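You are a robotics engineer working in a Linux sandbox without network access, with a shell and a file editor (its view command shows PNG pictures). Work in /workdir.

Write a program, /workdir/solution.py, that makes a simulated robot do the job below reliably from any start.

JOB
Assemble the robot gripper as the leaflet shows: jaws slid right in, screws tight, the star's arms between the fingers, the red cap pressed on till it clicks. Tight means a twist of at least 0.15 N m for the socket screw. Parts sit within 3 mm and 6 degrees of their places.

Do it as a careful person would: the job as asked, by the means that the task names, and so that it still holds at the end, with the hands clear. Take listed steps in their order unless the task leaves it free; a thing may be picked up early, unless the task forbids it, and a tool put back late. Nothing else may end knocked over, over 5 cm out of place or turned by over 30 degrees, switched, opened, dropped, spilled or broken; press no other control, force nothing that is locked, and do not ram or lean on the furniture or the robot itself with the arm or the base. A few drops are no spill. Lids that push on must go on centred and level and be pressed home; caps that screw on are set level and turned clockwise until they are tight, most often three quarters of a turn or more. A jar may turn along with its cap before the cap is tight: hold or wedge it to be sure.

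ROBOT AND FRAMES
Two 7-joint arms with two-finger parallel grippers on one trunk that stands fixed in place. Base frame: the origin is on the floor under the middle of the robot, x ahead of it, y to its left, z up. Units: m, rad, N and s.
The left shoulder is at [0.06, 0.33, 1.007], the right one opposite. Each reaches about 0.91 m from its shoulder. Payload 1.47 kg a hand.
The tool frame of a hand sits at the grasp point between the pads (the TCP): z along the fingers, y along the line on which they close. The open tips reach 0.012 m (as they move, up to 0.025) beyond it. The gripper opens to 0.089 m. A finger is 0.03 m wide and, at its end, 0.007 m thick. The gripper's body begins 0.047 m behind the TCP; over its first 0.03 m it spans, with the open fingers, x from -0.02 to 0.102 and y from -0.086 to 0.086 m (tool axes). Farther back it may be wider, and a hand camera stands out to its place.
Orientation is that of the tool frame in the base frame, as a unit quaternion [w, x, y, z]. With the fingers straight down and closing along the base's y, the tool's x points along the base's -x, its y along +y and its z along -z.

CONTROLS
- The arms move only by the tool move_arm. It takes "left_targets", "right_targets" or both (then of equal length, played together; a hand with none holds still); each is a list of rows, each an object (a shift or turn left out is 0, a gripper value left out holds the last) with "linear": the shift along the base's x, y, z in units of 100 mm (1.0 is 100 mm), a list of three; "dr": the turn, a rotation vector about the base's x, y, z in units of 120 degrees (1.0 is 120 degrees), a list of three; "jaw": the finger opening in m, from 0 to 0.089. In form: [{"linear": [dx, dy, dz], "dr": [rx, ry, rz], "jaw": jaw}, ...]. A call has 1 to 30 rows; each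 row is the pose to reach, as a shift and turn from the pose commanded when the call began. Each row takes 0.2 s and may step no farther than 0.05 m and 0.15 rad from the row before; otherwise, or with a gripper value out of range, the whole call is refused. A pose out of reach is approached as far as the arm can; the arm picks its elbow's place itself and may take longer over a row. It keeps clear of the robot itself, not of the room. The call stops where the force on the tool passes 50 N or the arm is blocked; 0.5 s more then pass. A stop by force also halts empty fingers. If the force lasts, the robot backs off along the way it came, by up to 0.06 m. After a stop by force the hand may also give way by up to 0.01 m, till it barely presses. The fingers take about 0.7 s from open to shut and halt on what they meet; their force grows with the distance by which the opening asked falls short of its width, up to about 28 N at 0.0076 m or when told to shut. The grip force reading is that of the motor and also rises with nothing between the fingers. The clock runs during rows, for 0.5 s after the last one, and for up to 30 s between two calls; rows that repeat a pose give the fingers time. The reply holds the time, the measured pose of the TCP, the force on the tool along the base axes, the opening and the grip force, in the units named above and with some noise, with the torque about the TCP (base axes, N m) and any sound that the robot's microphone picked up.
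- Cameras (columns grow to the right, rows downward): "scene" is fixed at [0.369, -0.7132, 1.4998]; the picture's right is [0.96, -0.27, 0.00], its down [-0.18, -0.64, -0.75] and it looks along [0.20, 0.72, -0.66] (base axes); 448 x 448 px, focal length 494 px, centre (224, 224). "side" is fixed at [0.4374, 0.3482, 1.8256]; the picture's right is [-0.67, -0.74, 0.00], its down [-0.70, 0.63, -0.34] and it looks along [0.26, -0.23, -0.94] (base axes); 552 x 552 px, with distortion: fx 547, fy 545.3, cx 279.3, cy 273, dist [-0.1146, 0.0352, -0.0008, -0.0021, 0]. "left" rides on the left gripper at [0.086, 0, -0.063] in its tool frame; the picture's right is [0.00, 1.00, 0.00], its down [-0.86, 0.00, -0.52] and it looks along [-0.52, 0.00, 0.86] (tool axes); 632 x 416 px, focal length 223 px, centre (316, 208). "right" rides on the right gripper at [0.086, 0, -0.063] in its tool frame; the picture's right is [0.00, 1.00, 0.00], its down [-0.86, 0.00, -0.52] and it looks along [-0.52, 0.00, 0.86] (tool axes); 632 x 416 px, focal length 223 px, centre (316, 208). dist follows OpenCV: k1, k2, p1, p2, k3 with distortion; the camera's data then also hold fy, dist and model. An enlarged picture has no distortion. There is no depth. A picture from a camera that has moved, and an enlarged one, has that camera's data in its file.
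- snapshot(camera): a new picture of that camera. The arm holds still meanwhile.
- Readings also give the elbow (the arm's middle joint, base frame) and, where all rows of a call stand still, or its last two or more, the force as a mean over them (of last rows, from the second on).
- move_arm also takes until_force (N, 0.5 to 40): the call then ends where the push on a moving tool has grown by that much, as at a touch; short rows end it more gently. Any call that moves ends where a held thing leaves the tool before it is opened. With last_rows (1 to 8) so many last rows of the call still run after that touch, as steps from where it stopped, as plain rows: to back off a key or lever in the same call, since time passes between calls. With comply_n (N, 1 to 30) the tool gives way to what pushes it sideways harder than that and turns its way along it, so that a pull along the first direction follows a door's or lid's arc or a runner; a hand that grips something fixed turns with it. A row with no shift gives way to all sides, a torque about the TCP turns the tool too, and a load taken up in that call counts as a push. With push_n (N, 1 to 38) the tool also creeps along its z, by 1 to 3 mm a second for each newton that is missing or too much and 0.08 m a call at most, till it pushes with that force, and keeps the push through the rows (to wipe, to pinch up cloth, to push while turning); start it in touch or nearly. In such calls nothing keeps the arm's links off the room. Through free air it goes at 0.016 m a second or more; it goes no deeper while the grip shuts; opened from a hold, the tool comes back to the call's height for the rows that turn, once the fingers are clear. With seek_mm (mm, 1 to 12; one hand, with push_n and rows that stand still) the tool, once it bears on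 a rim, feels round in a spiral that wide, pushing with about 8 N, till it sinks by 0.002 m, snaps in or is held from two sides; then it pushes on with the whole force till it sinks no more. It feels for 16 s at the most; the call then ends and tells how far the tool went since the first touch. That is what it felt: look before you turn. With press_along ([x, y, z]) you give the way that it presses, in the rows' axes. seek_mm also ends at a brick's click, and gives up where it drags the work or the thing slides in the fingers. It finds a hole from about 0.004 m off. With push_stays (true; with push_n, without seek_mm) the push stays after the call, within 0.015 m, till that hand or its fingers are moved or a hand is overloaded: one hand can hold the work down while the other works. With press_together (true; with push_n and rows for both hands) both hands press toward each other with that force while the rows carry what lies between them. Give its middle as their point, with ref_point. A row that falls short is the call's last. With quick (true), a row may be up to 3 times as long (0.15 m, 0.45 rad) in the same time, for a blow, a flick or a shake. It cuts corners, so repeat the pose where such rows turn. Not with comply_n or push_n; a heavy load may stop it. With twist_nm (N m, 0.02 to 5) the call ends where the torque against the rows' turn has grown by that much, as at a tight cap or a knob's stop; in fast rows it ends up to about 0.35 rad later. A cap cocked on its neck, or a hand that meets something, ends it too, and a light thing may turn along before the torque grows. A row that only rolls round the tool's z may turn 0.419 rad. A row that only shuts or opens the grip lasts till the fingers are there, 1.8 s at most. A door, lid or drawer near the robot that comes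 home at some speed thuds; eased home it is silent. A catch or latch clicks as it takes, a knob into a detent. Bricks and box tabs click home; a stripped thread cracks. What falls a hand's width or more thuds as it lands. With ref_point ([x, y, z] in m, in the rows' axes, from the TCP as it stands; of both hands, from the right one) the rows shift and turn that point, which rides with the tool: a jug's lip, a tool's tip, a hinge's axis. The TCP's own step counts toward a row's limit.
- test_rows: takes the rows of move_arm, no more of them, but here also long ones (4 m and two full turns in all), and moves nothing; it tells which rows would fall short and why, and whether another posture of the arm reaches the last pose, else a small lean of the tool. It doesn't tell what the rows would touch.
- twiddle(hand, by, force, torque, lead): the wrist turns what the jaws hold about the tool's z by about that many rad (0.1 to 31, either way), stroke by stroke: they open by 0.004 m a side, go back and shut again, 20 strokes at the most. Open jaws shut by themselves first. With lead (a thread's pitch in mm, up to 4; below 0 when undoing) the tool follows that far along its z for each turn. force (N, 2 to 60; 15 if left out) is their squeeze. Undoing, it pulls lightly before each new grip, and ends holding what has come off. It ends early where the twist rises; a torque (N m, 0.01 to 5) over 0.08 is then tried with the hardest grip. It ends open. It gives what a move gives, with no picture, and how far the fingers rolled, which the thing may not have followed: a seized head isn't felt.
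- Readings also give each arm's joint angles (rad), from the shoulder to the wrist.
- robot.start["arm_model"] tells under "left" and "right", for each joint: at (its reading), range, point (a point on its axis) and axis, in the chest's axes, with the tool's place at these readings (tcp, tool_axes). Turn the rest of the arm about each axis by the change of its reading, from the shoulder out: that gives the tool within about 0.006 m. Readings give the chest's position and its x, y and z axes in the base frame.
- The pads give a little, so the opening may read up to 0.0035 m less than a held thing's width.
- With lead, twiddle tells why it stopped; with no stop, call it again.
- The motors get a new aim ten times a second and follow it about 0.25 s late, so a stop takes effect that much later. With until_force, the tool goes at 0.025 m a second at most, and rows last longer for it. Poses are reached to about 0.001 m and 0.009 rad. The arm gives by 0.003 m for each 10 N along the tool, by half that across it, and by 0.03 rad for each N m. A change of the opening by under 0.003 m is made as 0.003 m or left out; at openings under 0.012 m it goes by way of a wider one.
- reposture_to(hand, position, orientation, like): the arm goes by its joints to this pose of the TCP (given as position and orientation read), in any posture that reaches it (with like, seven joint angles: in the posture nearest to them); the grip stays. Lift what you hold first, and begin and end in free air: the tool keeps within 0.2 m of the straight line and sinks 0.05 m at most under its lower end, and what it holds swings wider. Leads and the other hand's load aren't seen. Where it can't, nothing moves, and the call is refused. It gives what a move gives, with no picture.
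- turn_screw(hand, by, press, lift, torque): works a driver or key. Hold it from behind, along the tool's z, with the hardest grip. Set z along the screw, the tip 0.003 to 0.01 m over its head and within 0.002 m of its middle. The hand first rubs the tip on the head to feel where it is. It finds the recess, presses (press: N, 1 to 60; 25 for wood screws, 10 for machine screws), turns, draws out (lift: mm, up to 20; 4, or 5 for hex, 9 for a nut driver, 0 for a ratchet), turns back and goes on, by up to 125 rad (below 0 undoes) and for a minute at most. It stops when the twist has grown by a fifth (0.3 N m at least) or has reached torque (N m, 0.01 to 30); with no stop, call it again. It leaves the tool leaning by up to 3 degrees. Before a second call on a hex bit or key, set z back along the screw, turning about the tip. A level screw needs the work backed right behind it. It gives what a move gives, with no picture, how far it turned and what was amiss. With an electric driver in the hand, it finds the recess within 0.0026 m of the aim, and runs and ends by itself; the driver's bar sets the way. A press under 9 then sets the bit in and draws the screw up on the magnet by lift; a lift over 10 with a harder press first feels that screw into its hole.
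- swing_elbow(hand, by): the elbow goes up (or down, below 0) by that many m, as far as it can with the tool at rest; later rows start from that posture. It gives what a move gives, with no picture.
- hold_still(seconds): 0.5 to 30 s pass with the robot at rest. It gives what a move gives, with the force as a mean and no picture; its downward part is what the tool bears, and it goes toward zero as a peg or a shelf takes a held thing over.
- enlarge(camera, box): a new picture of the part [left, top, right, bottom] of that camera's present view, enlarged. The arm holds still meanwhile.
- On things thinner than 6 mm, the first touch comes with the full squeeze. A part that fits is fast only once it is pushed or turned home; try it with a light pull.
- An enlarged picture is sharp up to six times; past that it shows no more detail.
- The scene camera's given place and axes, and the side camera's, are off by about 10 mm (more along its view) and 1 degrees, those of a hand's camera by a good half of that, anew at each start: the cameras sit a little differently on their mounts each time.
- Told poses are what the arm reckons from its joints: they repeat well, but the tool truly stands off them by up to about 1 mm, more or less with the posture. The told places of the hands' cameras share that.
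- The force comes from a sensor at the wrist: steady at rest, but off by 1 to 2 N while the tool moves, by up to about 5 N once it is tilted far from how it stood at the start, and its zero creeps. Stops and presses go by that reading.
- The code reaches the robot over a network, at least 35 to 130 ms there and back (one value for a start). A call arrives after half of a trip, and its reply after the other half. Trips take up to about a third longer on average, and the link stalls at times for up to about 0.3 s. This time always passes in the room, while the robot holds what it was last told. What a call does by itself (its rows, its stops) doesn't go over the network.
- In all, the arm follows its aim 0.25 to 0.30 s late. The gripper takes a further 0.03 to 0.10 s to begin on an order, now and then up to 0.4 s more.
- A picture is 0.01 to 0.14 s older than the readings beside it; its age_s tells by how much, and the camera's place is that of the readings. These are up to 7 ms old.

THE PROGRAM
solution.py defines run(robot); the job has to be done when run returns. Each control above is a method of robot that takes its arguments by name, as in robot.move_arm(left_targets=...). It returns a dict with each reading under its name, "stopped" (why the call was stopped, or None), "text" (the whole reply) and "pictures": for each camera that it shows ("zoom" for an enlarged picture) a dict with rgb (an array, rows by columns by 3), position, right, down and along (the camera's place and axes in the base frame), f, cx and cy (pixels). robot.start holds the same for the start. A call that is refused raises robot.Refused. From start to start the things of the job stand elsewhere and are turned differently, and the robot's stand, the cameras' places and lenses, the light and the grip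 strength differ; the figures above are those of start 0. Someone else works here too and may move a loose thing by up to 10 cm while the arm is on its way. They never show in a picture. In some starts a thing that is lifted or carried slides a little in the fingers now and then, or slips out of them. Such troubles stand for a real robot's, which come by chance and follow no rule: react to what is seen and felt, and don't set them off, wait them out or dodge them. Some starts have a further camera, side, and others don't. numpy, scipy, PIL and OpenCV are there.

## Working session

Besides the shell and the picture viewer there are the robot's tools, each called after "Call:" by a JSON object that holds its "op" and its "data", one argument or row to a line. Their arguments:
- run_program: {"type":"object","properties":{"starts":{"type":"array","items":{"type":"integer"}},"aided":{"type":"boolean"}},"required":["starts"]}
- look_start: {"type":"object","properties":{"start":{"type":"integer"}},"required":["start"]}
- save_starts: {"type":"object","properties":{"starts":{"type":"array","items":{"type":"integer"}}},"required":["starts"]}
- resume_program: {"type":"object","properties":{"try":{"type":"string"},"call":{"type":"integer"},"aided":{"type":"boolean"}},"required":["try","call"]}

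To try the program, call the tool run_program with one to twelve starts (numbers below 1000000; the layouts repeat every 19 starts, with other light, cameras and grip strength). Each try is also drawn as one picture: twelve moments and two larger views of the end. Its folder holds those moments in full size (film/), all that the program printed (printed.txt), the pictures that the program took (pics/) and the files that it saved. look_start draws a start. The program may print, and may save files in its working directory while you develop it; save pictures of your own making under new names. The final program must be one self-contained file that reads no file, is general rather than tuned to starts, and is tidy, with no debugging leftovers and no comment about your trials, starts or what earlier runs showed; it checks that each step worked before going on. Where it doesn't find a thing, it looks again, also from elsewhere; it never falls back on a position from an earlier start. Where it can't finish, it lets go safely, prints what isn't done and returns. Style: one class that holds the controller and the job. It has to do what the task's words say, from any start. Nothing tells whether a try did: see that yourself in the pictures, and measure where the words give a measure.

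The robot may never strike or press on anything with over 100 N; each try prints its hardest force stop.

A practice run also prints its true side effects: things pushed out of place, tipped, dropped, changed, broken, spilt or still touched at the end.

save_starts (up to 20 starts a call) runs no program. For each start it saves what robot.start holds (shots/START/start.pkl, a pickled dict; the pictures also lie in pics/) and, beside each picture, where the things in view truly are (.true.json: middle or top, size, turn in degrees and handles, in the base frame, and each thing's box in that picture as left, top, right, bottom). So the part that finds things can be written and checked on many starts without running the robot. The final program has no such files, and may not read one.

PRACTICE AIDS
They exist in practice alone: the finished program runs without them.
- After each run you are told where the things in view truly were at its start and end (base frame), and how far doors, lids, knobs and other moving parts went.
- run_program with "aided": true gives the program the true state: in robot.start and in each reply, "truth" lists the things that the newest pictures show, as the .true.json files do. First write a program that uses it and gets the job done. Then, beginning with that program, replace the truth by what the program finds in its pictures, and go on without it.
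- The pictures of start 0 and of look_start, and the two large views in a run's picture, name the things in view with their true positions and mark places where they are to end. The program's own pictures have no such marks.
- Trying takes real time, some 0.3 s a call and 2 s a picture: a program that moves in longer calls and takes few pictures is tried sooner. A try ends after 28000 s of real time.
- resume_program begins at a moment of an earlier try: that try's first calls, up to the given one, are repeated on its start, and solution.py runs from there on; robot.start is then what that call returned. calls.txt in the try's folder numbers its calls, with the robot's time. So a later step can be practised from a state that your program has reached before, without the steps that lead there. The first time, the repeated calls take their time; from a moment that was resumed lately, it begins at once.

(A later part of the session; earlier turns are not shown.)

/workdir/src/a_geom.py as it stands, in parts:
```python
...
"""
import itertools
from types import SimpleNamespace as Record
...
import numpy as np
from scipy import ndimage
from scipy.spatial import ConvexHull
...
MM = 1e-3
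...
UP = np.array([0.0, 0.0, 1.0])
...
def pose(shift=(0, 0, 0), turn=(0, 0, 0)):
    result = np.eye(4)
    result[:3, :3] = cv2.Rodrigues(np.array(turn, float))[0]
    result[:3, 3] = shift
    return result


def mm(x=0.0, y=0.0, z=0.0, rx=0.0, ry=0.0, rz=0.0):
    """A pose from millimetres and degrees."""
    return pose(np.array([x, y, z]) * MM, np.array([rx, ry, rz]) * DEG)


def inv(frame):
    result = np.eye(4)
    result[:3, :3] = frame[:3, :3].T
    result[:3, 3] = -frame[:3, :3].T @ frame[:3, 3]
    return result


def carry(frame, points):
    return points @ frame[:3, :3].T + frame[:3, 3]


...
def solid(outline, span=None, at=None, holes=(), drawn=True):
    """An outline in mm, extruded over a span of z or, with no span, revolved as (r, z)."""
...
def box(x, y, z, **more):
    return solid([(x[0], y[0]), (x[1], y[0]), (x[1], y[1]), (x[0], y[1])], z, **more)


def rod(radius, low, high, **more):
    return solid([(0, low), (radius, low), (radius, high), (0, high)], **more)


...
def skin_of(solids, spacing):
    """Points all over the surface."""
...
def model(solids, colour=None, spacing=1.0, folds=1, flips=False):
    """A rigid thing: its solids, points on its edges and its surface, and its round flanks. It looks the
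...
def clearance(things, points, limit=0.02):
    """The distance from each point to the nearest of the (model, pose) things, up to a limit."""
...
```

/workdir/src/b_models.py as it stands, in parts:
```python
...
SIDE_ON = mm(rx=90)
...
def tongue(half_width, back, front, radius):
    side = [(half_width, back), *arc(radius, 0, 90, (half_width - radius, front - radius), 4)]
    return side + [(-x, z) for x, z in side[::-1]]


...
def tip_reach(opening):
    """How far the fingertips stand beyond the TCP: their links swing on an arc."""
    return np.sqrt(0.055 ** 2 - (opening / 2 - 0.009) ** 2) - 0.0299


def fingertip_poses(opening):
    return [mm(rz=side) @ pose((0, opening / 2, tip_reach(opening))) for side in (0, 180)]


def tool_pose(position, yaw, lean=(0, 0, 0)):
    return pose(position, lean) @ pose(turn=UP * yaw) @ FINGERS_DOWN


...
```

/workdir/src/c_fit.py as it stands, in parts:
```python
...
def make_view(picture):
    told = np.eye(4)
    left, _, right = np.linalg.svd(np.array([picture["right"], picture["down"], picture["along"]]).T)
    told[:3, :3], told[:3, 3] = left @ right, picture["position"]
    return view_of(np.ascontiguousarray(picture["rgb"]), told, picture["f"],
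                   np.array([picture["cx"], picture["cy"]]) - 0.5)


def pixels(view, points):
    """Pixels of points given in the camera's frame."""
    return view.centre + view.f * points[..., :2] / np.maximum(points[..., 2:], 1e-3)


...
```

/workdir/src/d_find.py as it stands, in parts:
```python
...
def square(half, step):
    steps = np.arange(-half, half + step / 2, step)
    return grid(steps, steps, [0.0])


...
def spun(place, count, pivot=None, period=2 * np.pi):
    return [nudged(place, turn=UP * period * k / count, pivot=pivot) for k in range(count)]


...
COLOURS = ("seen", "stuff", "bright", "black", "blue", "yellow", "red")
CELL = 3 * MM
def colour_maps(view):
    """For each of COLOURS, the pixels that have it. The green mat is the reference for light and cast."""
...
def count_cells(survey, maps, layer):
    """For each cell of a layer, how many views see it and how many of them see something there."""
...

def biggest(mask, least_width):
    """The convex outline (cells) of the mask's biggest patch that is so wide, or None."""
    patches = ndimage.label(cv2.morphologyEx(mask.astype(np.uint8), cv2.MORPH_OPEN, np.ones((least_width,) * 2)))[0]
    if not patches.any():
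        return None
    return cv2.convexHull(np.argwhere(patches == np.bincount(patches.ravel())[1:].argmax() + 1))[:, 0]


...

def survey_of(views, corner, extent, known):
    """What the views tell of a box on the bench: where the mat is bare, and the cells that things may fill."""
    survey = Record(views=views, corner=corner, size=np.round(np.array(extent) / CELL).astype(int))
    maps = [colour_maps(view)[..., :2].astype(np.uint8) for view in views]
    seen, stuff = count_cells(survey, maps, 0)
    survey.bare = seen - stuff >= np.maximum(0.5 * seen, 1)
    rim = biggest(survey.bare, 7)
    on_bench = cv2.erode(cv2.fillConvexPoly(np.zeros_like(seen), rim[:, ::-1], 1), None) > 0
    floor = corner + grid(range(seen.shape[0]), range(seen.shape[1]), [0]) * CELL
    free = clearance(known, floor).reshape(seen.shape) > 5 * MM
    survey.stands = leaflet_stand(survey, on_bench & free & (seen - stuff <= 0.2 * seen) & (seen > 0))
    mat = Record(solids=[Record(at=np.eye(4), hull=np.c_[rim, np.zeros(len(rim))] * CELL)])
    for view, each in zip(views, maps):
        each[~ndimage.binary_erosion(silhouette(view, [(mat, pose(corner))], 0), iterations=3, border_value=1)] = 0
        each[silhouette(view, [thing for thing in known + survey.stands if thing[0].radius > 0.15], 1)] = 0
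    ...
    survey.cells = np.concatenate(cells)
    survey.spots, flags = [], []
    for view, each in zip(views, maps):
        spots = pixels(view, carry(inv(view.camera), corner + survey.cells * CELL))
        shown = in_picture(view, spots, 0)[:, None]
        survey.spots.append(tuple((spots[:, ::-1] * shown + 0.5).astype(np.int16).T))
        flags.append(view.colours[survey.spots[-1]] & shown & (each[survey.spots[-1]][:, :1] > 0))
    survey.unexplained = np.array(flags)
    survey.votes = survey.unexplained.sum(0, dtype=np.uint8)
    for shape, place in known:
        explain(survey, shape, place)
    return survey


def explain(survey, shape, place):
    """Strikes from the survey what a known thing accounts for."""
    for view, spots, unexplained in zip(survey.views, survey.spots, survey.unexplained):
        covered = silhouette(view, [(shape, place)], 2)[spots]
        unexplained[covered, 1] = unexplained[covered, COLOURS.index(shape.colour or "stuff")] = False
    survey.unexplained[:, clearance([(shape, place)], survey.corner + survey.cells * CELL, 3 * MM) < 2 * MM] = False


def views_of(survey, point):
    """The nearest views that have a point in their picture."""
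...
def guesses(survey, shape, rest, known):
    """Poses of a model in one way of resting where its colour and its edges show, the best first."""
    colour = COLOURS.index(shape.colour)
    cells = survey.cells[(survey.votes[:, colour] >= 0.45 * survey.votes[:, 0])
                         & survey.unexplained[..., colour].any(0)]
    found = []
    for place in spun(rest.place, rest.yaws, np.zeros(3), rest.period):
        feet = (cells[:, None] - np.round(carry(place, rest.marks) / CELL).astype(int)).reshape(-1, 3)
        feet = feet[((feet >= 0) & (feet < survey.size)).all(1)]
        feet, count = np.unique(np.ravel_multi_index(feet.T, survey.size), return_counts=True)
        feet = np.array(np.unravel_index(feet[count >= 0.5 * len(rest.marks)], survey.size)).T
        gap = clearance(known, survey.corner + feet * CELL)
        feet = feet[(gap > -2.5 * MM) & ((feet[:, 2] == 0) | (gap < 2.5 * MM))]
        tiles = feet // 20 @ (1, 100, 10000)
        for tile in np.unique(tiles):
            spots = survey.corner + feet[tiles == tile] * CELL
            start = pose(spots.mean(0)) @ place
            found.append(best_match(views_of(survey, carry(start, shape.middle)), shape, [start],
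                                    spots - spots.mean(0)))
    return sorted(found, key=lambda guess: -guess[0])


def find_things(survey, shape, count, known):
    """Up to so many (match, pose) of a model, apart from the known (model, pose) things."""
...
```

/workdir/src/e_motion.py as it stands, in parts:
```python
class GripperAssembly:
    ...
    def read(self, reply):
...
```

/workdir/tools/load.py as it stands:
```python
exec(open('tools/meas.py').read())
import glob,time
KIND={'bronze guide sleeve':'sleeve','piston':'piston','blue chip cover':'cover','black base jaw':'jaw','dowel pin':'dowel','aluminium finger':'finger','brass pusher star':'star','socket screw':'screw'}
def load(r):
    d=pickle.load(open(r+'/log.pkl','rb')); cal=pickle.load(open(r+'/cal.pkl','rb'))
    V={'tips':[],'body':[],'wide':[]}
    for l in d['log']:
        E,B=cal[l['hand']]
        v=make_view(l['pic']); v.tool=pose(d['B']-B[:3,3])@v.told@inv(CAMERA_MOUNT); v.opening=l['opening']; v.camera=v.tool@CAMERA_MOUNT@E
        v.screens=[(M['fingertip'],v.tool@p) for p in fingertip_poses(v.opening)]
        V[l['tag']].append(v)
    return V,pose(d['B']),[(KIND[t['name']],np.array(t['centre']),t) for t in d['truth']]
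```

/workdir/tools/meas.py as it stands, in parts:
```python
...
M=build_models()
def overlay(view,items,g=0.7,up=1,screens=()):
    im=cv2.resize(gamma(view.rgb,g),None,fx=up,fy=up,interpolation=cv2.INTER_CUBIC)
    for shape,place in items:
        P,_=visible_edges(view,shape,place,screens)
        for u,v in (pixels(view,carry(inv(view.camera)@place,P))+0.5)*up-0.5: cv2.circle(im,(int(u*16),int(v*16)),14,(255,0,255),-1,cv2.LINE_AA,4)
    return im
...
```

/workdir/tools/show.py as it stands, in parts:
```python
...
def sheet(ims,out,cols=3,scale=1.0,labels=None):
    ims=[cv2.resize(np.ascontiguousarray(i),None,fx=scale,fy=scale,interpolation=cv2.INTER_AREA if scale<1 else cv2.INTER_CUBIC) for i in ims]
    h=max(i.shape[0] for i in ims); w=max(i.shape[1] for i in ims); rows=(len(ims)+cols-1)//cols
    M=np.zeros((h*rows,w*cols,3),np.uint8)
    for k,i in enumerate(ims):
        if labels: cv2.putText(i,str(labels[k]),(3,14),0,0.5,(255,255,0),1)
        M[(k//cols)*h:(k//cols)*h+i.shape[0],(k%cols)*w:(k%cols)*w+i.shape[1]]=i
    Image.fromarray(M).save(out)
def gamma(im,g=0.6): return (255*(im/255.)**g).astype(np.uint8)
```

```bash
cd /workdir; kill -INT -- -$(cat /tmp/bash_jobs.1000/c1c065f6f92d/pid); sleep 2; cat /tmp/bash_jobs.1000/c1c065f6f92d/stdout; tail -5 /tmp/bash_jobs.1000/c1c065f6f92d/stderr
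```

```text
runs/008_start100 245846 2.0 [(array([0.1905, 0.056 , 0.    ]), -4, np.float64(0.17433992115311628))]
  rack  [0.66 [-114. -244.    1.] 0 1.0]  37;  holder  [0.64 [ 106. -274.    1.] 0 1.0]  12;  key  [0.70 [ 105. -275.   10.] 90 1.0]  3;  star  [0.74 e=23.0]  3;  piston  [0.62 e=1.1]  1;  finger  [0.61 e=0.4 dyaw=1] [0.58 e=1.0 dyaw=1] [0.54 e=0.8]  12;  jaw  [0.64 e=1.1 dyaw=1] [0.63 e=1.6 dyaw=1] [0.61 e=1.3]  9;  sleeve  [0.70 e=1.2]  1;  cover  [0.64 e=0.8]  0;  cap  [0.81 [ -16. -227.    1.] 0 1.0]  0;  screw  [0.56 e=1.1] [0.54 e=1.6] [0.54 e=1.8]  1;  dowel  [0.73 e=0.9] [0.73 e=1.1] [0.65 e=1.6]  1;
  strangers [(array([ 0.272, -0.163,  0.07 ]), array([0.201, 0.09 , 0.141])), (array([0.336, 0.509, 0.036]), array([0.066, 0.138, 0.072]))]
runs/008_start120 324527 2.6 []
  rack  [0.66 [-114. -244.    0.] 0 1.0]  45;  holder  [0.57 [ 106. -274.    1.] 0 1.0]  11;  key  [0.66 [ 106. -274.   10.] 90 1.0]  2;  star  [0.75 e=23.4]  6;  piston  [0.62 e=0.6]  1;  finger  [0.55 e=0.4] [0.52 e=0.9] [0.52 e=1.3] [(0.37, [0.874, -0.146, 0.771])] 16;  jaw  [0.60 e=1.5 dyaw=1] [0.60 e=2.2] [0.59 e=2.0]  9;  sleeve  [0.68 e=1.3]  0;  cover  [0.61 e=1.1]  0;  cap  [0.75 [  16. -106.    1.] 0 1.0]  0;  screw  [0.54 e=1.6] [0.52 e=1.3 tilt=83] [0.52 e=1.6]  9;  dowel  [0.72 e=1.0] [0.67 e=1.5] [0.64 e=1.0] [(0.33, [0.894, -0.168, 0.751])] 1;
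  strangers [(array([0.273, 0.064, 0.052]), array([0.162, 0.447, 0.105])), (array([0.327, 0.485, 0.031]), array([0.048, 0.09 , 0.063]))]
runs/008_start140 210336 1.9 []
  rack  [0.71 [-115. -246.    1.] -0 1.0]  24;  holder  [0.59 [ 105. -276.    1.] 0 1.0]  8;  key  [0.56 [ 106. -271.    3.] 90 1.0]  1;  star  [0.77 e=21.2]  2;  piston  [0.60 e=0.1]  1;  finger  [0.58 e=0.8] [0.56 e=0.7] [0.56 e=0.7] [(0.56, [0.94, -0.169, 0.771])] 10;  jaw  [0.63 e=0.5] [0.63 e=0.8] [0.61 e=0.8]  8;  sleeve  [0.72 e=0.8]  0;  cover  [0.64 e=1.5]  0;  cap  [0.81 [ -30. -257.    1.] 0 1.0]  0;  screw  [0.61 e=0.7] [0.59 e=0.8] [0.58 e=1.0]  1;  dowel  [0.72 e=0.7] [0.72 e=0.9] [0.68 e=0.9] [(0.31, [0.642, -0.054, 0.763])] 1;
  strangers [(array([ 0.224, -0.13 ,  0.036]), array([0.051, 0.426, 0.072]))]
runs/008_start182 257355 2.2 []
  rack  [0.64 [-114. -245.    1.] -0 1.0]  37;  holder  [0.61 [ 106. -275.    1.] -0 1.0]  11;  key  [0.63 [ 106. -275.   12.] 90 1.0]  3;  star  [0.76 e=22.3]  5;  piston  [0.58 e=0.8]  1;  finger  [0.56 e=0.6] [0.53 e=0.5] [0.52 e=0.5]  11;  jaw  [0.59 e=0.7 dyaw=1] [0.58 e=0.9] [0.56 e=0.4]  8;  sleeve  [0.71 e=1.0]  1;  cover  [0.63 e=1.1]  0;  cap  [0.70 [ 105. -170.    1.] 0 1.0]  0;  screw  [0.55 e=1.1] [0.50 e=0.8] [0.41 e=1.9] [(0.31, [0.566, -0.235, 0.778])] 8;  dowel  [0.71 e=0.8] [0.70 e=1.0] [0.65 e=1.0] [(0.34, [0.933, 0.157, 0.751])] 1;
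  strangers [(array([0.255, 0.029, 0.046]), array([0.096, 0.432, 0.093]))]
runs/008_start202 230641 1.8 [(array([ 0.2565, -0.1105,  0.    ]), 16, np.float64(0.12306079416247663))]
  rack  [0.68 [-114. -246.    0.] 0 1.0]  31;  holder  [0.63 [ 106. -275.    1.] 0 1.0]  10;  key  [0.68 [ 105. -275.   10.] 90 1.0]  2;  star  [0.78 e=23.1]  4;  piston  [0.60 e=0.8]  0;  finger  [0.60 e=1.4] [0.58 e=1.0 dyaw=1] [0.54 e=1.2]  9;  jaw  [0.65 e=1.0 dyaw=-1] [0.63 e=1.5] [0.61 e=0.9]  7;  sleeve  [0.72 e=1.3]  0;  cover  [0.65 e=1.5]  0;  cap  [0.83 [ -22. -274.    1.] -0 1.0]  0;  screw  [0.63 e=1.2] [0.62 e=0.9] [0.60 e=1.4] [(0.33, [0.957, -0.285, 0.754])] 1;  dowel  [0.72 e=0.8] [0.66 e=1.0] [0.64 e=0.4] [(0.31, [0.844, 0.016, 0.751])] 1;
  strangers [(array([0.277, 0.089, 0.058]), array([0.171, 0.15 , 0.117])), (array([ 0.328, -0.259,  0.037]), array([0.069, 0.06 , 0.075])), (array([0.333, 0.48 , 0.033]), array([0.06 , 0.087, 0.066]))]
runs/008_start40 212267 1.8 [(array([ 0.264, -0.088,  0.   ]), 5, np.float64(0.12635471131527554))]
  rack  [0.66 [-114. -245.    0.] -0 1.0]  28;  holder  [0.57 [ 106. -276.    1.] 0 1.0]  7;  key  [0.69 [ 105. -275.   10.] 90 1.0]  1;  star  [0.76 e=22.7]  4;  piston  [0.58 e=1.0]  0;  finger  [0.59 e=0.9 dyaw=-1] [0.57 e=1.1] [0.54 e=1.2]  8;  jaw  [0.63 e=1.2] [0.62 e=0.8] [0.61 e=1.0]  6;  sleeve  [0.71 e=1.1]  0;  cover  [0.63 e=1.4]  0;  cap  [0.79 [  91. -165.    1.] -0 1.0] [(0.3, [0.943, 0.348, 0.749])] 0;  screw  [0.58 e=1.0] [0.57 e=1.0] [0.45 e=1.7] [(0.33, [0.515, -0.386, 0.778])] 7;  dowel  [0.72 e=0.6] [0.71 e=0.2] [0.68 e=1.1]  1;
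  strangers [(array([0.3  , 0.103, 0.049]), array([0.114, 0.117, 0.099])), (array([ 0.32 , -0.244,  0.048]), array([0.093, 0.054, 0.096])), (array([0.33 , 0.491, 0.033]), array([0.054, 0.102, 0.066]))]
runs/008_start60 469485 1.9 []
  rack  [0.57 [-114. -245.    0.] 0 1.0]  79;  holder  [0.50 [ 106. -275.    1.] 0 1.0]  23;  key  [0.61 [ 106. -275.   10.] 90 1.0]  7;  File "<string>", line 237, in guesses
    def _all(a, axis=None, dtype=None, out=None, keepdims=False, *, where=True):
    
KeyboardInterrupt
```

```bash
cd /workdir && cat > t5.py <<'E'
exec(open('tools/load.py').read())
ims=[]
for r in ('120','140','202','60'):
    V,B,T=load('runs/008_start'+r)
    S=survey_of(V['wide'],B[:3,3]-(0.36,0.7,0),(0.75,1.4,0.135),[(M['body'],B)])
    seen,stuff=count_cells(S,[colour_maps(v)[...,:2].astype(np.uint8) for v in V['wide']],0)
    f=stuff/np.maximum(seen,1); ims.append(np.dstack([f*255,f*255,(seen==0)*255]).astype(np.uint8))
    H=np.zeros(S.size[:2]); np.add.at(H,tuple(S.cells[:,:2].T),1); ims.append(cv2.applyColorMap((H*5).astype(np.uint8),cv2.COLORMAP_JET)[...,::-1])
sheet(ims,'v/a.png',4)
E
python3 t5.py
```

```text
(no output)
```

View /workdir/v/a.png

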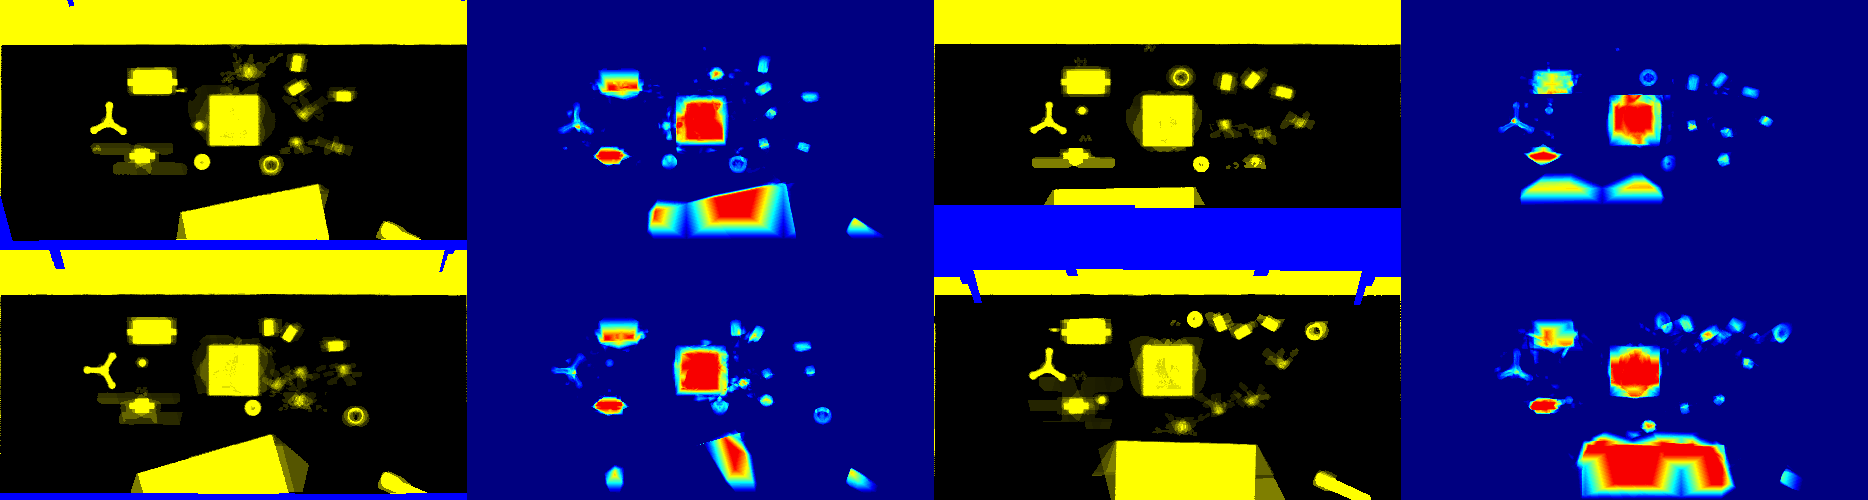

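```bash
cd /workdir && python3 - <<'E'
s=open('src/d_find.py').read()
a=s.index('def biggest'); b=s.index('def survey_of')
s=s[:a]+'''def biggest(mask):
    """The mask's biggest patch, without its thin outgrowths."""
    patches = ndimage.label(ndimage.binary_opening(mask, np.ones((5, 5))))[0]
    return patches == np.bincount(patches.ravel(), minlength=2)[1:].argmax() + 1


def leaflet_stand(survey, covered):
    """The leaflet, if it shows, as a wedge that leans back from the near edge of the biggest covered patch."""
    patch = biggest(covered)
    y = np.flatnonzero(patch.any(0))
    if len(y) * CELL < 0.2:
        return []
    slope, offset = stats.siegelslopes(patch.argmax(0)[y], y)
    y = y[abs(patch.argmax(0)[y] - offset - slope * y) < 3][[0, -1]]
    half = np.ptp(y) * np.hypot(slope, 1) * CELL / MM / 2 + 8
    wedge = solid([(-2, 0), (260, 0), (260, 275), (150, 275)], (-half, half), at=SIDE_ON)
    foot = survey.corner + np.array([offset + slope * y.mean(), y.mean(), 0]) * CELL
    return [(model([wedge], spacing=30), pose(foot, -UP * np.arctan(slope)))]


'''+s[b:]
s=s.replace("rim = biggest(survey.bare, 7)","rim = cv2.convexHull(np.argwhere(biggest(survey.bare)))[:, 0]")
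s=s.replace('''    survey.unexplained[:, clearance([(shape, place)], survey.corner + survey.cells * CELL, 3 * MM) < 2 * MM] = False
''','''    points = survey.corner + survey.cells * CELL
    gap = clearance([(shape, place)], points, 3 * MM)
    survey.unexplained[:, gap < 1 * MM] = False
    skin = np.flatnonzero(abs(gap) < 1.6 * MM)
    survey.ledges[skin] |= clearance([(shape, place)], points[skin] + UP * CELL) > gap[skin] + 1.5 * MM
''')
s=s.replace("    survey.votes = survey.unexplained.sum(0, dtype=np.uint8)\n","    survey.votes = survey.unexplained.sum(0, dtype=np.uint8)\n    survey.ledges = np.zeros(len(survey.cells), bool)\n")
a=s.index('    colour = COLOURS.index(shape.colour)\n'); b=s.index('        tiles = feet // 20')
s=s[:a]+'''    colour = COLOURS.index(shape.colour)
    filled = np.zeros(survey.size, bool)
    filled[tuple(survey.cells.T)] = ((survey.votes[:, colour] >= 0.45 * survey.votes[:, 0])
                                     & survey.unexplained[..., colour].any(0))
    floor = np.argwhere(ndimage.maximum_filter(filled.any(-1), 17)[..., None])
    stands = np.r_[floor, survey.cells[survey.ledges]]
    stands = stands[stands[:, 2] + carry(rest.place, rest.marks)[:, 2].max() / CELL < survey.size[2] - 1]
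    stands = stands[clearance(known, survey.corner + stands * CELL) > -2 * MM]
    strides = np.array(filled.strides)
    found = []
    for place in spun(rest.place, rest.yaws, np.zeros(3), rest.period):
        marks = np.round(carry(place, rest.marks) / CELL).astype(int)
        feet = stands[filled.take(stands @ strides + (marks @ strides)[:, None], mode="clip").mean(0) >= 0.5]
'''+s[b:]
open('src/d_find.py','w').write(s)
s=open('src/a_geom.py').read().replace("from scipy import ndimage","from scipy import ndimage, stats")
open('src/a_geom.py','w').write(s)
E
timeout 500 python3 -u t6.py
```

```text
runs/008_start100 182021 2.1 [(array([0.1894, 0.017 , 0.    ]), -4, np.float64(0.2154303538948953))]
  rack  [0.66 [-114. -244.    1.] 0 1.0]  6;  holder  [0.64 [ 106. -274.    1.] 0 1.0]  1;  key  [0.70 [ 105. -275.   10.] 90 1.0]  0;  star  [0.74 e=23.0]  1;  piston  [0.62 e=1.1]  0;  finger  [0.61 e=0.4 dyaw=1] [0.58 e=1.0 dyaw=1] [0.54 e=0.8]  2;  jaw  [0.64 e=1.1 dyaw=1] [0.63 e=1.6 dyaw=1] [0.61 e=1.3]  4;  sleeve  [0.70 e=1.2]  0;  cover  [0.64 e=0.8]  0;  cap  [0.81 [ -16. -227.    1.] 0 1.0]  0;  screw  [0.56 e=1.3] [0.54 e=1.8] [0.52 e=1.7]  1;  dowel  [0.73 e=0.9] [0.73 e=1.1] [0.65 e=1.6]  1;
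  strangers [(array([0.336, 0.509, 0.036]), array([0.066, 0.138, 0.072]))]
runs/008_start120 171668 1.9 [(array([0.2344, 0.05  , 0.    ]), 12, np.float64(0.21621884080295897))]
  rack  [0.66 [-114. -244.    0.] 0 1.0]  9;  holder  [0.57 [ 106. -274.    1.] 0 1.0]  2;  key  [0.39 [ 104. -273.    0.] 90 1.0]  8;  star  [0.75 e=23.4]  1;  piston  [0.62 e=0.6]  0;  finger  [0.55 e=0.4] [0.52 e=0.9] [0.52 e=1.3]  2;  jaw  [0.60 e=1.5 dyaw=1] [0.60 e=2.2] [0.59 e=2.0]  4;  sleeve  [0.68 e=1.3]  0;  cover  [0.61 e=1.1]  0;  cap  [0.75 [  16. -106.    1.] 0 1.0]  0;  screw  [0.54 e=1.6] [0.52 e=1.3 tilt=83] [0.52 e=1.6]  5;  dowel  [0.72 e=1.0] [0.64 e=1.0] [0.59 e=1.5]  1;
  strangers [(array([0.327, 0.485, 0.031]), array([0.048, 0.09 , 0.063]))]
runs/008_start140 148758 1.7 [(array([ 0.204 , -0.1315,  0.    ]), 0, np.float64(0.21650000000000003))]
  rack  [0.71 [-115. -246.    1.] -0 1.0]  8;  holder  [0.59 [ 105. -276.    1.] 0 1.0]  1;  key  [0.53 [ 107. -272.    0.] 90 1.0]  0;  star  [0.77 e=21.2]  1;  piston  [0.60 e=0.1]  0;  finger  [0.58 e=0.8] [0.56 e=0.7] [0.56 e=0.7]  2;  jaw  [0.63 e=0.5] [0.63 e=0.8] [0.61 e=0.8]  4;  sleeve  [0.72 e=0.8]  0;  cover  [0.64 e=1.5]  0;  cap  [0.81 [ -30. -257.    1.] 0 1.0]  0;  screw  [0.61 e=0.7] [0.59 e=0.8] [0.58 e=1.0]  1;  dowel  [0.72 e=0.7] [0.72 e=0.9] [0.68 e=0.9] [(0.31, [0.642, -0.054, 0.763])] 1;
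  strangers []
runs/008_start182 162072 1.8 [(array([0.2389, 0.0365, 0.    ]), -8, np.float64(0.21574290408466634))]
  rack  [0.64 [-114. -245.    1.] -0 1.0]  9;  holder  [0.61 [ 106. -275.    1.] -0 1.0]  2;  key  [0.63 [ 106. -275.   12.] 90 1.0]  0;  star  [0.76 e=22.3]  1;  piston  [0.58 e=0.8]  0;  finger  [0.56 e=0.6] [0.53 e=0.5] [0.52 e=0.5]  3;  jaw  [0.59 e=0.7 dyaw=1] [0.58 e=0.9] [0.56 e=0.4]  3;  sleeve  [0.71 e=1.0]  0;  cover  [0.63 e=1.1]  0;  cap  [0.70 [ 105. -170.    1.] 0 1.0]  0;  screw  [0.50 e=0.8] [0.43 e=1.6]  5;  dowel  [0.71 e=0.8] [0.70 e=1.0] [0.65 e=1.0]  1;
  strangers []
runs/008_start202 172941 1.8 [(array([ 0.2508, -0.0835,  0.    ]), 16, np.float64(0.21569042467095112))]
  rack  [0.68 [-114. -246.    0.] 0 1.0]  8;  holder  [0.63 [ 106. -275.    1.] 0 1.0]  1;  key   5;  star  [0.78 e=23.1]  1;  piston  [0.60 e=0.8]  0;  finger  [0.60 e=1.4] [0.58 e=1.0 dyaw=1] [0.54 e=1.2]  3;  jaw  [0.65 e=1.0 dyaw=-1] [0.63 e=1.5] [0.61 e=0.9]  4;  sleeve  [0.72 e=1.3]  0;  cover  [0.65 e=1.5]  0;  cap  [0.83 [ -22. -274.    1.] -0 1.0]  0;  screw  [0.63 e=1.3] [0.63 e=1.2] [0.60 e=1.4]  1;  dowel  [0.72 e=0.8] [0.66 e=1.0] [0.64 e=0.4]  1;
  strangers [(array([0.333, 0.48 , 0.033]), array([0.06 , 0.087, 0.066]))]
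runs/008_start40 171916 1.9 [(array([ 0.2637, -0.058 ,  0.    ]), 4, np.float64(0.2156357020723713))]
  rack  [0.66 [-114. -245.    0.] -0 1.0]  9;  holder  [0.57 [ 106. -276.    1.] 0 1.0]  2;  key  [0.39 [ 107. -273.    2.] 90 1.0]  10;  star  [0.76 e=22.7]  2;  piston  [0.58 e=1.0]  0;  finger  [0.59 e=0.9 dyaw=-1] [0.57 e=1.1] [0.54 e=1.2]  2;  jaw  [0.63 e=1.2] [0.62 e=0.8] [0.61 e=1.0]  3;  sleeve  [0.71 e=1.1]  0;  cover  [0.63 e=1.4]  0;  cap  [0.79 [  91. -165.    1.] -0 1.0] [(0.3, [0.943, 0.348, 0.749])] 0;  screw  [0.58 e=1.0] [0.57 e=1.0] [0.45 e=1.7]  4;  dowel  [0.72 e=0.6] [0.71 e=0.2] [0.68 e=1.1]  1;
  strangers [(array([0.33 , 0.491, 0.033]), array([0.054, 0.102, 0.066]))]
runs/008_start60 176720 1.7 [(array([0.2185, 0.056 , 0.    ]), -2, np.float64(0.21507803019077687))]
  rack  [0.57 [-114. -245.    0.] 0 1.0]  7;  holder  [0.50 [ 106. -275.    1.] 0 1.0]  1;  key  [0.61 [ 106. -275.   10.] 90 1.0]  0;  star  [0.68 e=23.2]  1;  piston  [0.57 e=2.0]  0;  finger  [0.57 e=1.8] [0.56 e=1.6] [0.55 e=1.2 dyaw=1]  2;  jaw  [0.61 e=1.5] [0.59 e=1.8 dyaw=-1] [0.56 e=1.8]  3;  sleeve  [0.74 e=1.8]  0;  cover  [0.59 e=1.3]  0;  cap  [0.72 [  88. -198.    0.] -1 1.0]  0;  screw  [0.52 e=2.1] [0.50 e=2.0] [0.50 e=2.0]  1;  dowel  [0.74 e=1.4] [0.67 e=1.9] [0.43 e=74.4 tilt=90] [(0.35, [0.392, -0.339, 0.744])] 2;
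  strangers [(array([0.333, 0.469, 0.028]), array([0.054, 0.057, 0.057]))]
runs/008_start80 157033 1.8 [(array([ 0.2161, -0.121 ,  0.    ]), -5, np.float64(0.21581616876460794))]
  rack  [0.65 [-114. -244.    2.] 180 1.0]  8;  holder  [0.55 [ 106. -274.    1.] 0 1.0]  1;  key  [0.53 [ 105. -274.   11.] 90 1.0]  0;  star  [0.68 e=22.6]  1;  piston  [0.62 e=1.4]  0;  finger  [0.59 e=2.1] [0.55 e=1.6] [0.54 e=1.8 dyaw=-1]  2;  jaw  [0.66 e=2.4 dyaw=1] [0.64 e=1.5] [0.63 e=2.3]  3;  sleeve  [0.72 e=2.4]  0;  cover  [0.60 e=1.6]  0;  cap  [0.68 [  10. -252.    2.] 0 1.0]  0;  screw   3;  dowel  [0.64 e=1.4] [0.64 e=1.4] [0.60 e=1.0] [(0.31, [0.643, 0.079, 0.763])] 1;
  strangers []
```

```bash
cd /workdir && python3 - <<'E'
s=open('src/d_find.py').read()
s=s.replace('''    stands = np.r_[floor, survey.cells[survey.ledges]]
''','''    holes = [carry(place @ hole.at, UP * hole.bounds[0, 2]) + square(CELL, CELL) - survey.corner
             for other, place in known for piece in other.solids for hole in piece.holes]
    stands = np.concatenate([floor, survey.cells[survey.ledges], *np.round(np.array(holes) / CELL).astype(int)])
''')
open('src/d_find.py','w').write(s)
E
cat > t5.py <<'E'
exec(open('tools/load.py').read())
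V,B,T=load('runs/008_start60')
S=survey_of(V['wide'],B[:3,3]-(0.36,0.7,0),(0.75,1.4,0.135),[(M['body'],B)])
known=[(M['body'],B)]+S.stands
for kind,n in (('rack',1),('holder',1),('key',1),('star',1),('piston',1),('finger',3),('jaw',3),('sleeve',1),('cover',1),('cap',1),('screw',3),('dowel',4)):
    F=find_things(S,M[kind],n,known)
    for s,p in F: known.append((M[kind],p)); explain(S,M[kind],p)
ims=[]
for s,p in F[2:]:
  c=carry(p,M['dowel'].middle); print(s,c)
  for v in (views_of(S,c)*3)[:5]:
    im=overlay(v,[(M['dowel'],p)],up=5); im0=overlay(v,[],up=5)
    u=(pixels(v,carry(inv(v.camera),c))*5).astype(int)
    ims.append(np.hstack([np.pad(i,((100,100),(100,100),(0,0)))[u[1]:u[1]+200,u[0]+10:u[0]+190] for i in (im0,im)]))
sheet(ims,'v/a.png',5)
E
python3 t5.py
```

```text
0.4266461712049846 [0.449  0.0143 0.7571]
0.34586182977178553 [ 0.3924 -0.3385  0.7443]
```

View /workdir/v/a.png

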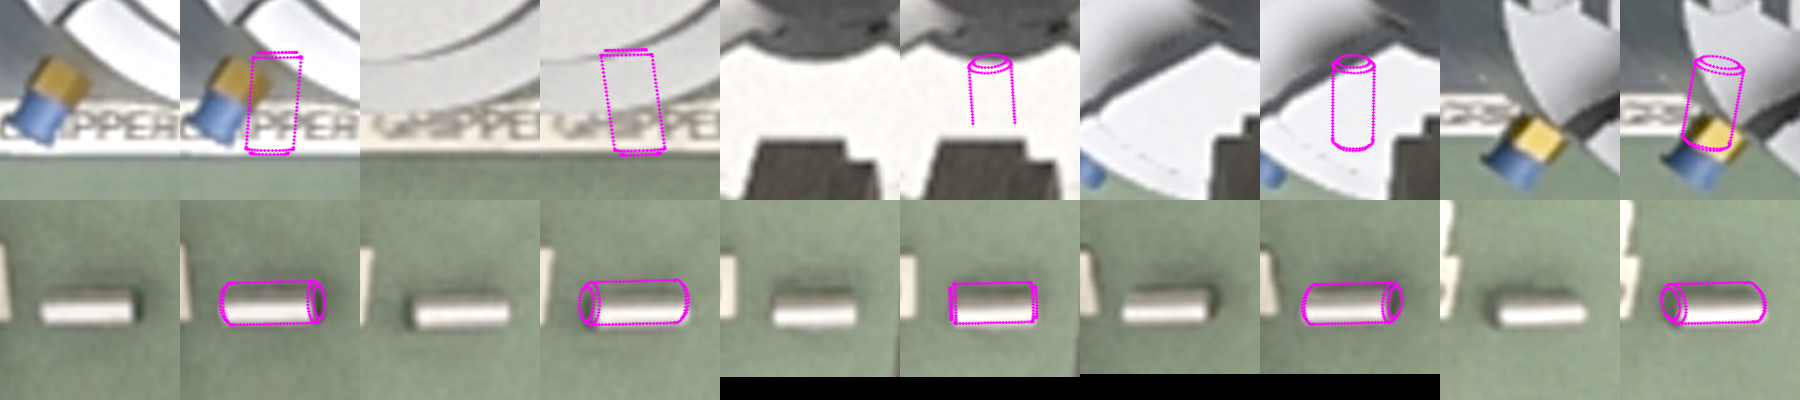

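```bash
cd /workdir && python3 - <<'E'
import pickle
d=pickle.load(open('runs/006_start0/log.pkl','rb'))
print(type(d), len(d))
L=d if isinstance(d,list) else d['log']
for l in L: print({k:(v if isinstance(v,(str,float,int)) else type(v).__name__) for k,v in l.items()} if isinstance(l,dict) else [type(x) for x in l]); 
E
ls v | head -50
```

```text
<class 'list'> 31
{'cam': 'right', 'box': 'list', 'tag': 'G', 'pic': 'dict', 'read': 'dict', 'truth': 'list'}
{'cam': 'left', 'box': 'NoneType', 'tag': 'own', 'pic': 'dict', 'read': 'dict', 'truth': 'list'}
{'cam': 'right', 'box': 'list', 'tag': 'G', 'pic': 'dict', 'read': 'dict', 'truth': 'list'}
{'cam': 'left', 'box': 'NoneType', 'tag': 'own', 'pic': 'dict', 'read': 'dict', 'truth': 'list'}
{'cam': 'right', 'box': 'list', 'tag': 'G', 'pic': 'dict', 'read': 'dict', 'truth': 'list'}
{'cam': 'left', 'box': 'NoneType', 'tag': 'own', 'pic': 'dict', 'read': 'dict', 'truth': 'list'}
{'cam': 'right', 'box': 'list', 'tag': 'G', 'pic': 'dict', 'read': 'dict', 'truth': 'list'}
{'cam': 'left', 'box': 'NoneType', 'tag': 'own', 'pic': 'dict', 'read': 'dict', 'truth': 'list'}
{'cam': 'right', 'box': 'list', 'tag': 'G', 'pic': 'dict', 'read': 'dict', 'truth': 'list'}
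{'cam': 'left', 'box': 'NoneType', 'tag': 'own', 'pic': 'dict', 'read': 'dict', 'truth': 'list'}
{'cam': 'right', 'box': 'list', 'tag': 'G', 'pic': 'dict', 'read': 'dict', 'truth': 'list'}
{'cam': 'left', 'box': 'NoneType', 'tag': 'own', 'pic': 'dict', 'read': 'dict', 'truth': 'list'}
{'cam': 'right', 'box': 'list', 'tag': 'G', 'pic': 'dict', 'read': 'dict', 'truth': 'list'}
{'cam': 'left', 'box': 'NoneType', 'tag': 'own', 'pic': 'dict', 'read': 'dict', 'truth': 'list'}
{'cam': 'right', 'box': 'list', 'tag': 'Gw', 'pic': 'dict', 'read': 'dict', 'truth': 'list'}
{'cam': 'right', 'box': 'list', 'tag': 'G', 'pic': 'dict', 'read': 'dict', 'truth': 'list'}
{'cam': 'right', 'box': 'list', 'tag': 'G', 'pic': 'dict', 'read': 'dict', 'truth': 'list'}
{'cam': 'right', 'box': 'list', 'tag': 'Gw', 'pic': 'dict', 'read': 'dict', 'truth': 'list'}
{'cam': 'right', 'box': 'list', 'tag': 'G', 'pic': 'dict', 'read': 'dict', 'truth': 'list'}
{'cam': 'right', 'box': 'list', 'tag': 'G', 'pic': 'dict', 'read': 'dict', 'truth': 'list'}
{'cam': 'right', 'box': 'list', 'tag': 'Gw', 'pic': 'dict', 'read': 'dict', 'truth': 'list'}
{'cam': 'right', 'box': 'list', 'tag': 'G', 'pic': 'dict', 'read': 'dict', 'truth': 'list'}
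{'cam': 'right', 'box': 'list', 'tag': 'Gw', 'pic': 'dict', 'read': 'dict', 'truth': 'list'}
{'cam': 'right', 'box': 'NoneType', 'tag': 'own', 'pic': 'dict', 'read': 'dict', 'truth': 'list'}
{'cam': 'right', 'box': 'list', 'tag': 'ownz', 'pic': 'dict', 'read': 'dict', 'truth': 'list'}
{'cam': 'right', 'box': 'NoneType', 'tag': 'own', 'pic': 'dict', 'read': 'dict', 'truth': 'list'}
{'cam': 'right', 'box': 'list', 'tag': 'ownz', 'pic': 'dict', 'read': 'dict', 'truth': 'list'}
{'cam': 'right', 'box': 'NoneType', 'tag': 'own', 'pic': 'dict', 'read': 'dict', 'truth': 'list'}
{'cam': 'right', 'box': 'list', 'tag': 'ownz', 'pic': 'dict', 'read': 'dict', 'truth': 'list'}
{'cam': 'right', 'box': 'NoneType', 'tag': 'own', 'pic': 'dict', 'read': 'dict', 'truth': 'list'}
{'cam': 'right', 'box': 'list', 'tag': 'ownz', 'pic': 'dict', 'read': 'dict', 'truth': 'list'}
a.png
b.png
```

```bash
cd /workdir && python3 - <<'E'
s=open('src/b_models.py').read()
s=s.replace('''def tool_pose(position''','''@functools.lru_cache(maxsize=None)
def hand_points(opening_mm):
    """Points over the hand and wrist in the tool frame, and the extra room that each of them needs."""
    opening = opening_mm * MM
    half, tip, heel = opening_mm / 2, tip_reach(opening) / MM, 62 + 0.27 * opening_mm
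    pad = skin_of([solid(tongue(15.7, -40, 0, 3.7), (-7, 0), at=SIDE_ON),
                   solid(tongue(7.9, -40, -7.1, 7.2), (-13.8, -6), at=SIDE_ON)], 3 * MM)
    links = [(half + 1, tip - 40), (half + 17, tip - 40), (half + 40, tip - 52), (heel, tip - 60), (heel, -75), (5, -75),
             (5, -47)]
    bulk = skin_of([*[solid(links, (-15, 15), at=mm(rz=a) @ SIDE_ON) for a in (-90, 90)],
                    box((-21, 21), (-52, 52), (-90, -47)), box((-57, 102), (-45, 45), (-130, -78)),
                    box((58, 102), (-30, 30), (-80, -47)), rod(48, -330, -110)], 7 * MM)
    pads = np.concatenate([carry(place, pad) for place in fingertip_poses(opening)])
    return np.r_[pads, bulk], np.repeat((0, 3 * MM), (len(pads), len(bulk)))


def tool_pose(position''')
open('src/b_models.py','w').write(s)
s=open('src/a_geom.py').read().replace("import itertools","import functools\nimport itertools")
open('src/a_geom.py','w').write(s)
E
cat > t5.py <<'E'
exec(open('tools/load.py').read())
L=pickle.load(open('runs/006_start0/log.pkl','rb'))
E=pose(np.array([4.1,-0.9,-5.2])*MM,[-0.0009,-0.008,0.0017]); ims=[]
for k in (0,12,14,17,20,22):
    l=L[k]; v=make_view(l['pic']); v.camera=v.told@E; r=l['read']; w,x,y,z=r['left_orientation']
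    T=pose(r['left_position'],Rotation.from_quat([x,y,z,w]).as_rotvec()); t=time.time(); P,_=hand_points(round(r['left_gripper_width']/MM)); print(len(P),(_==0).sum(),time.time()-t)
    im=gamma(v.rgb,0.5).copy()
    for u,w in pixels(v,carry(inv(v.camera)@T,P))[::2]: cv2.circle(im,(int(u),int(w)),0,(255,0,255),-1)
    ims.append(im)
sheet(ims,'v/a.png',3)
E
python3 t5.py
```

```text
5255 1426 0.059513092041015625
5207 1426 0.06544041633605957
5207 1426 6.67572021484375e-05
5255 1426 6.413459777832031e-05
5239 1426 0.06735777854919434
5239 1426 7.867813110351562e-05
```

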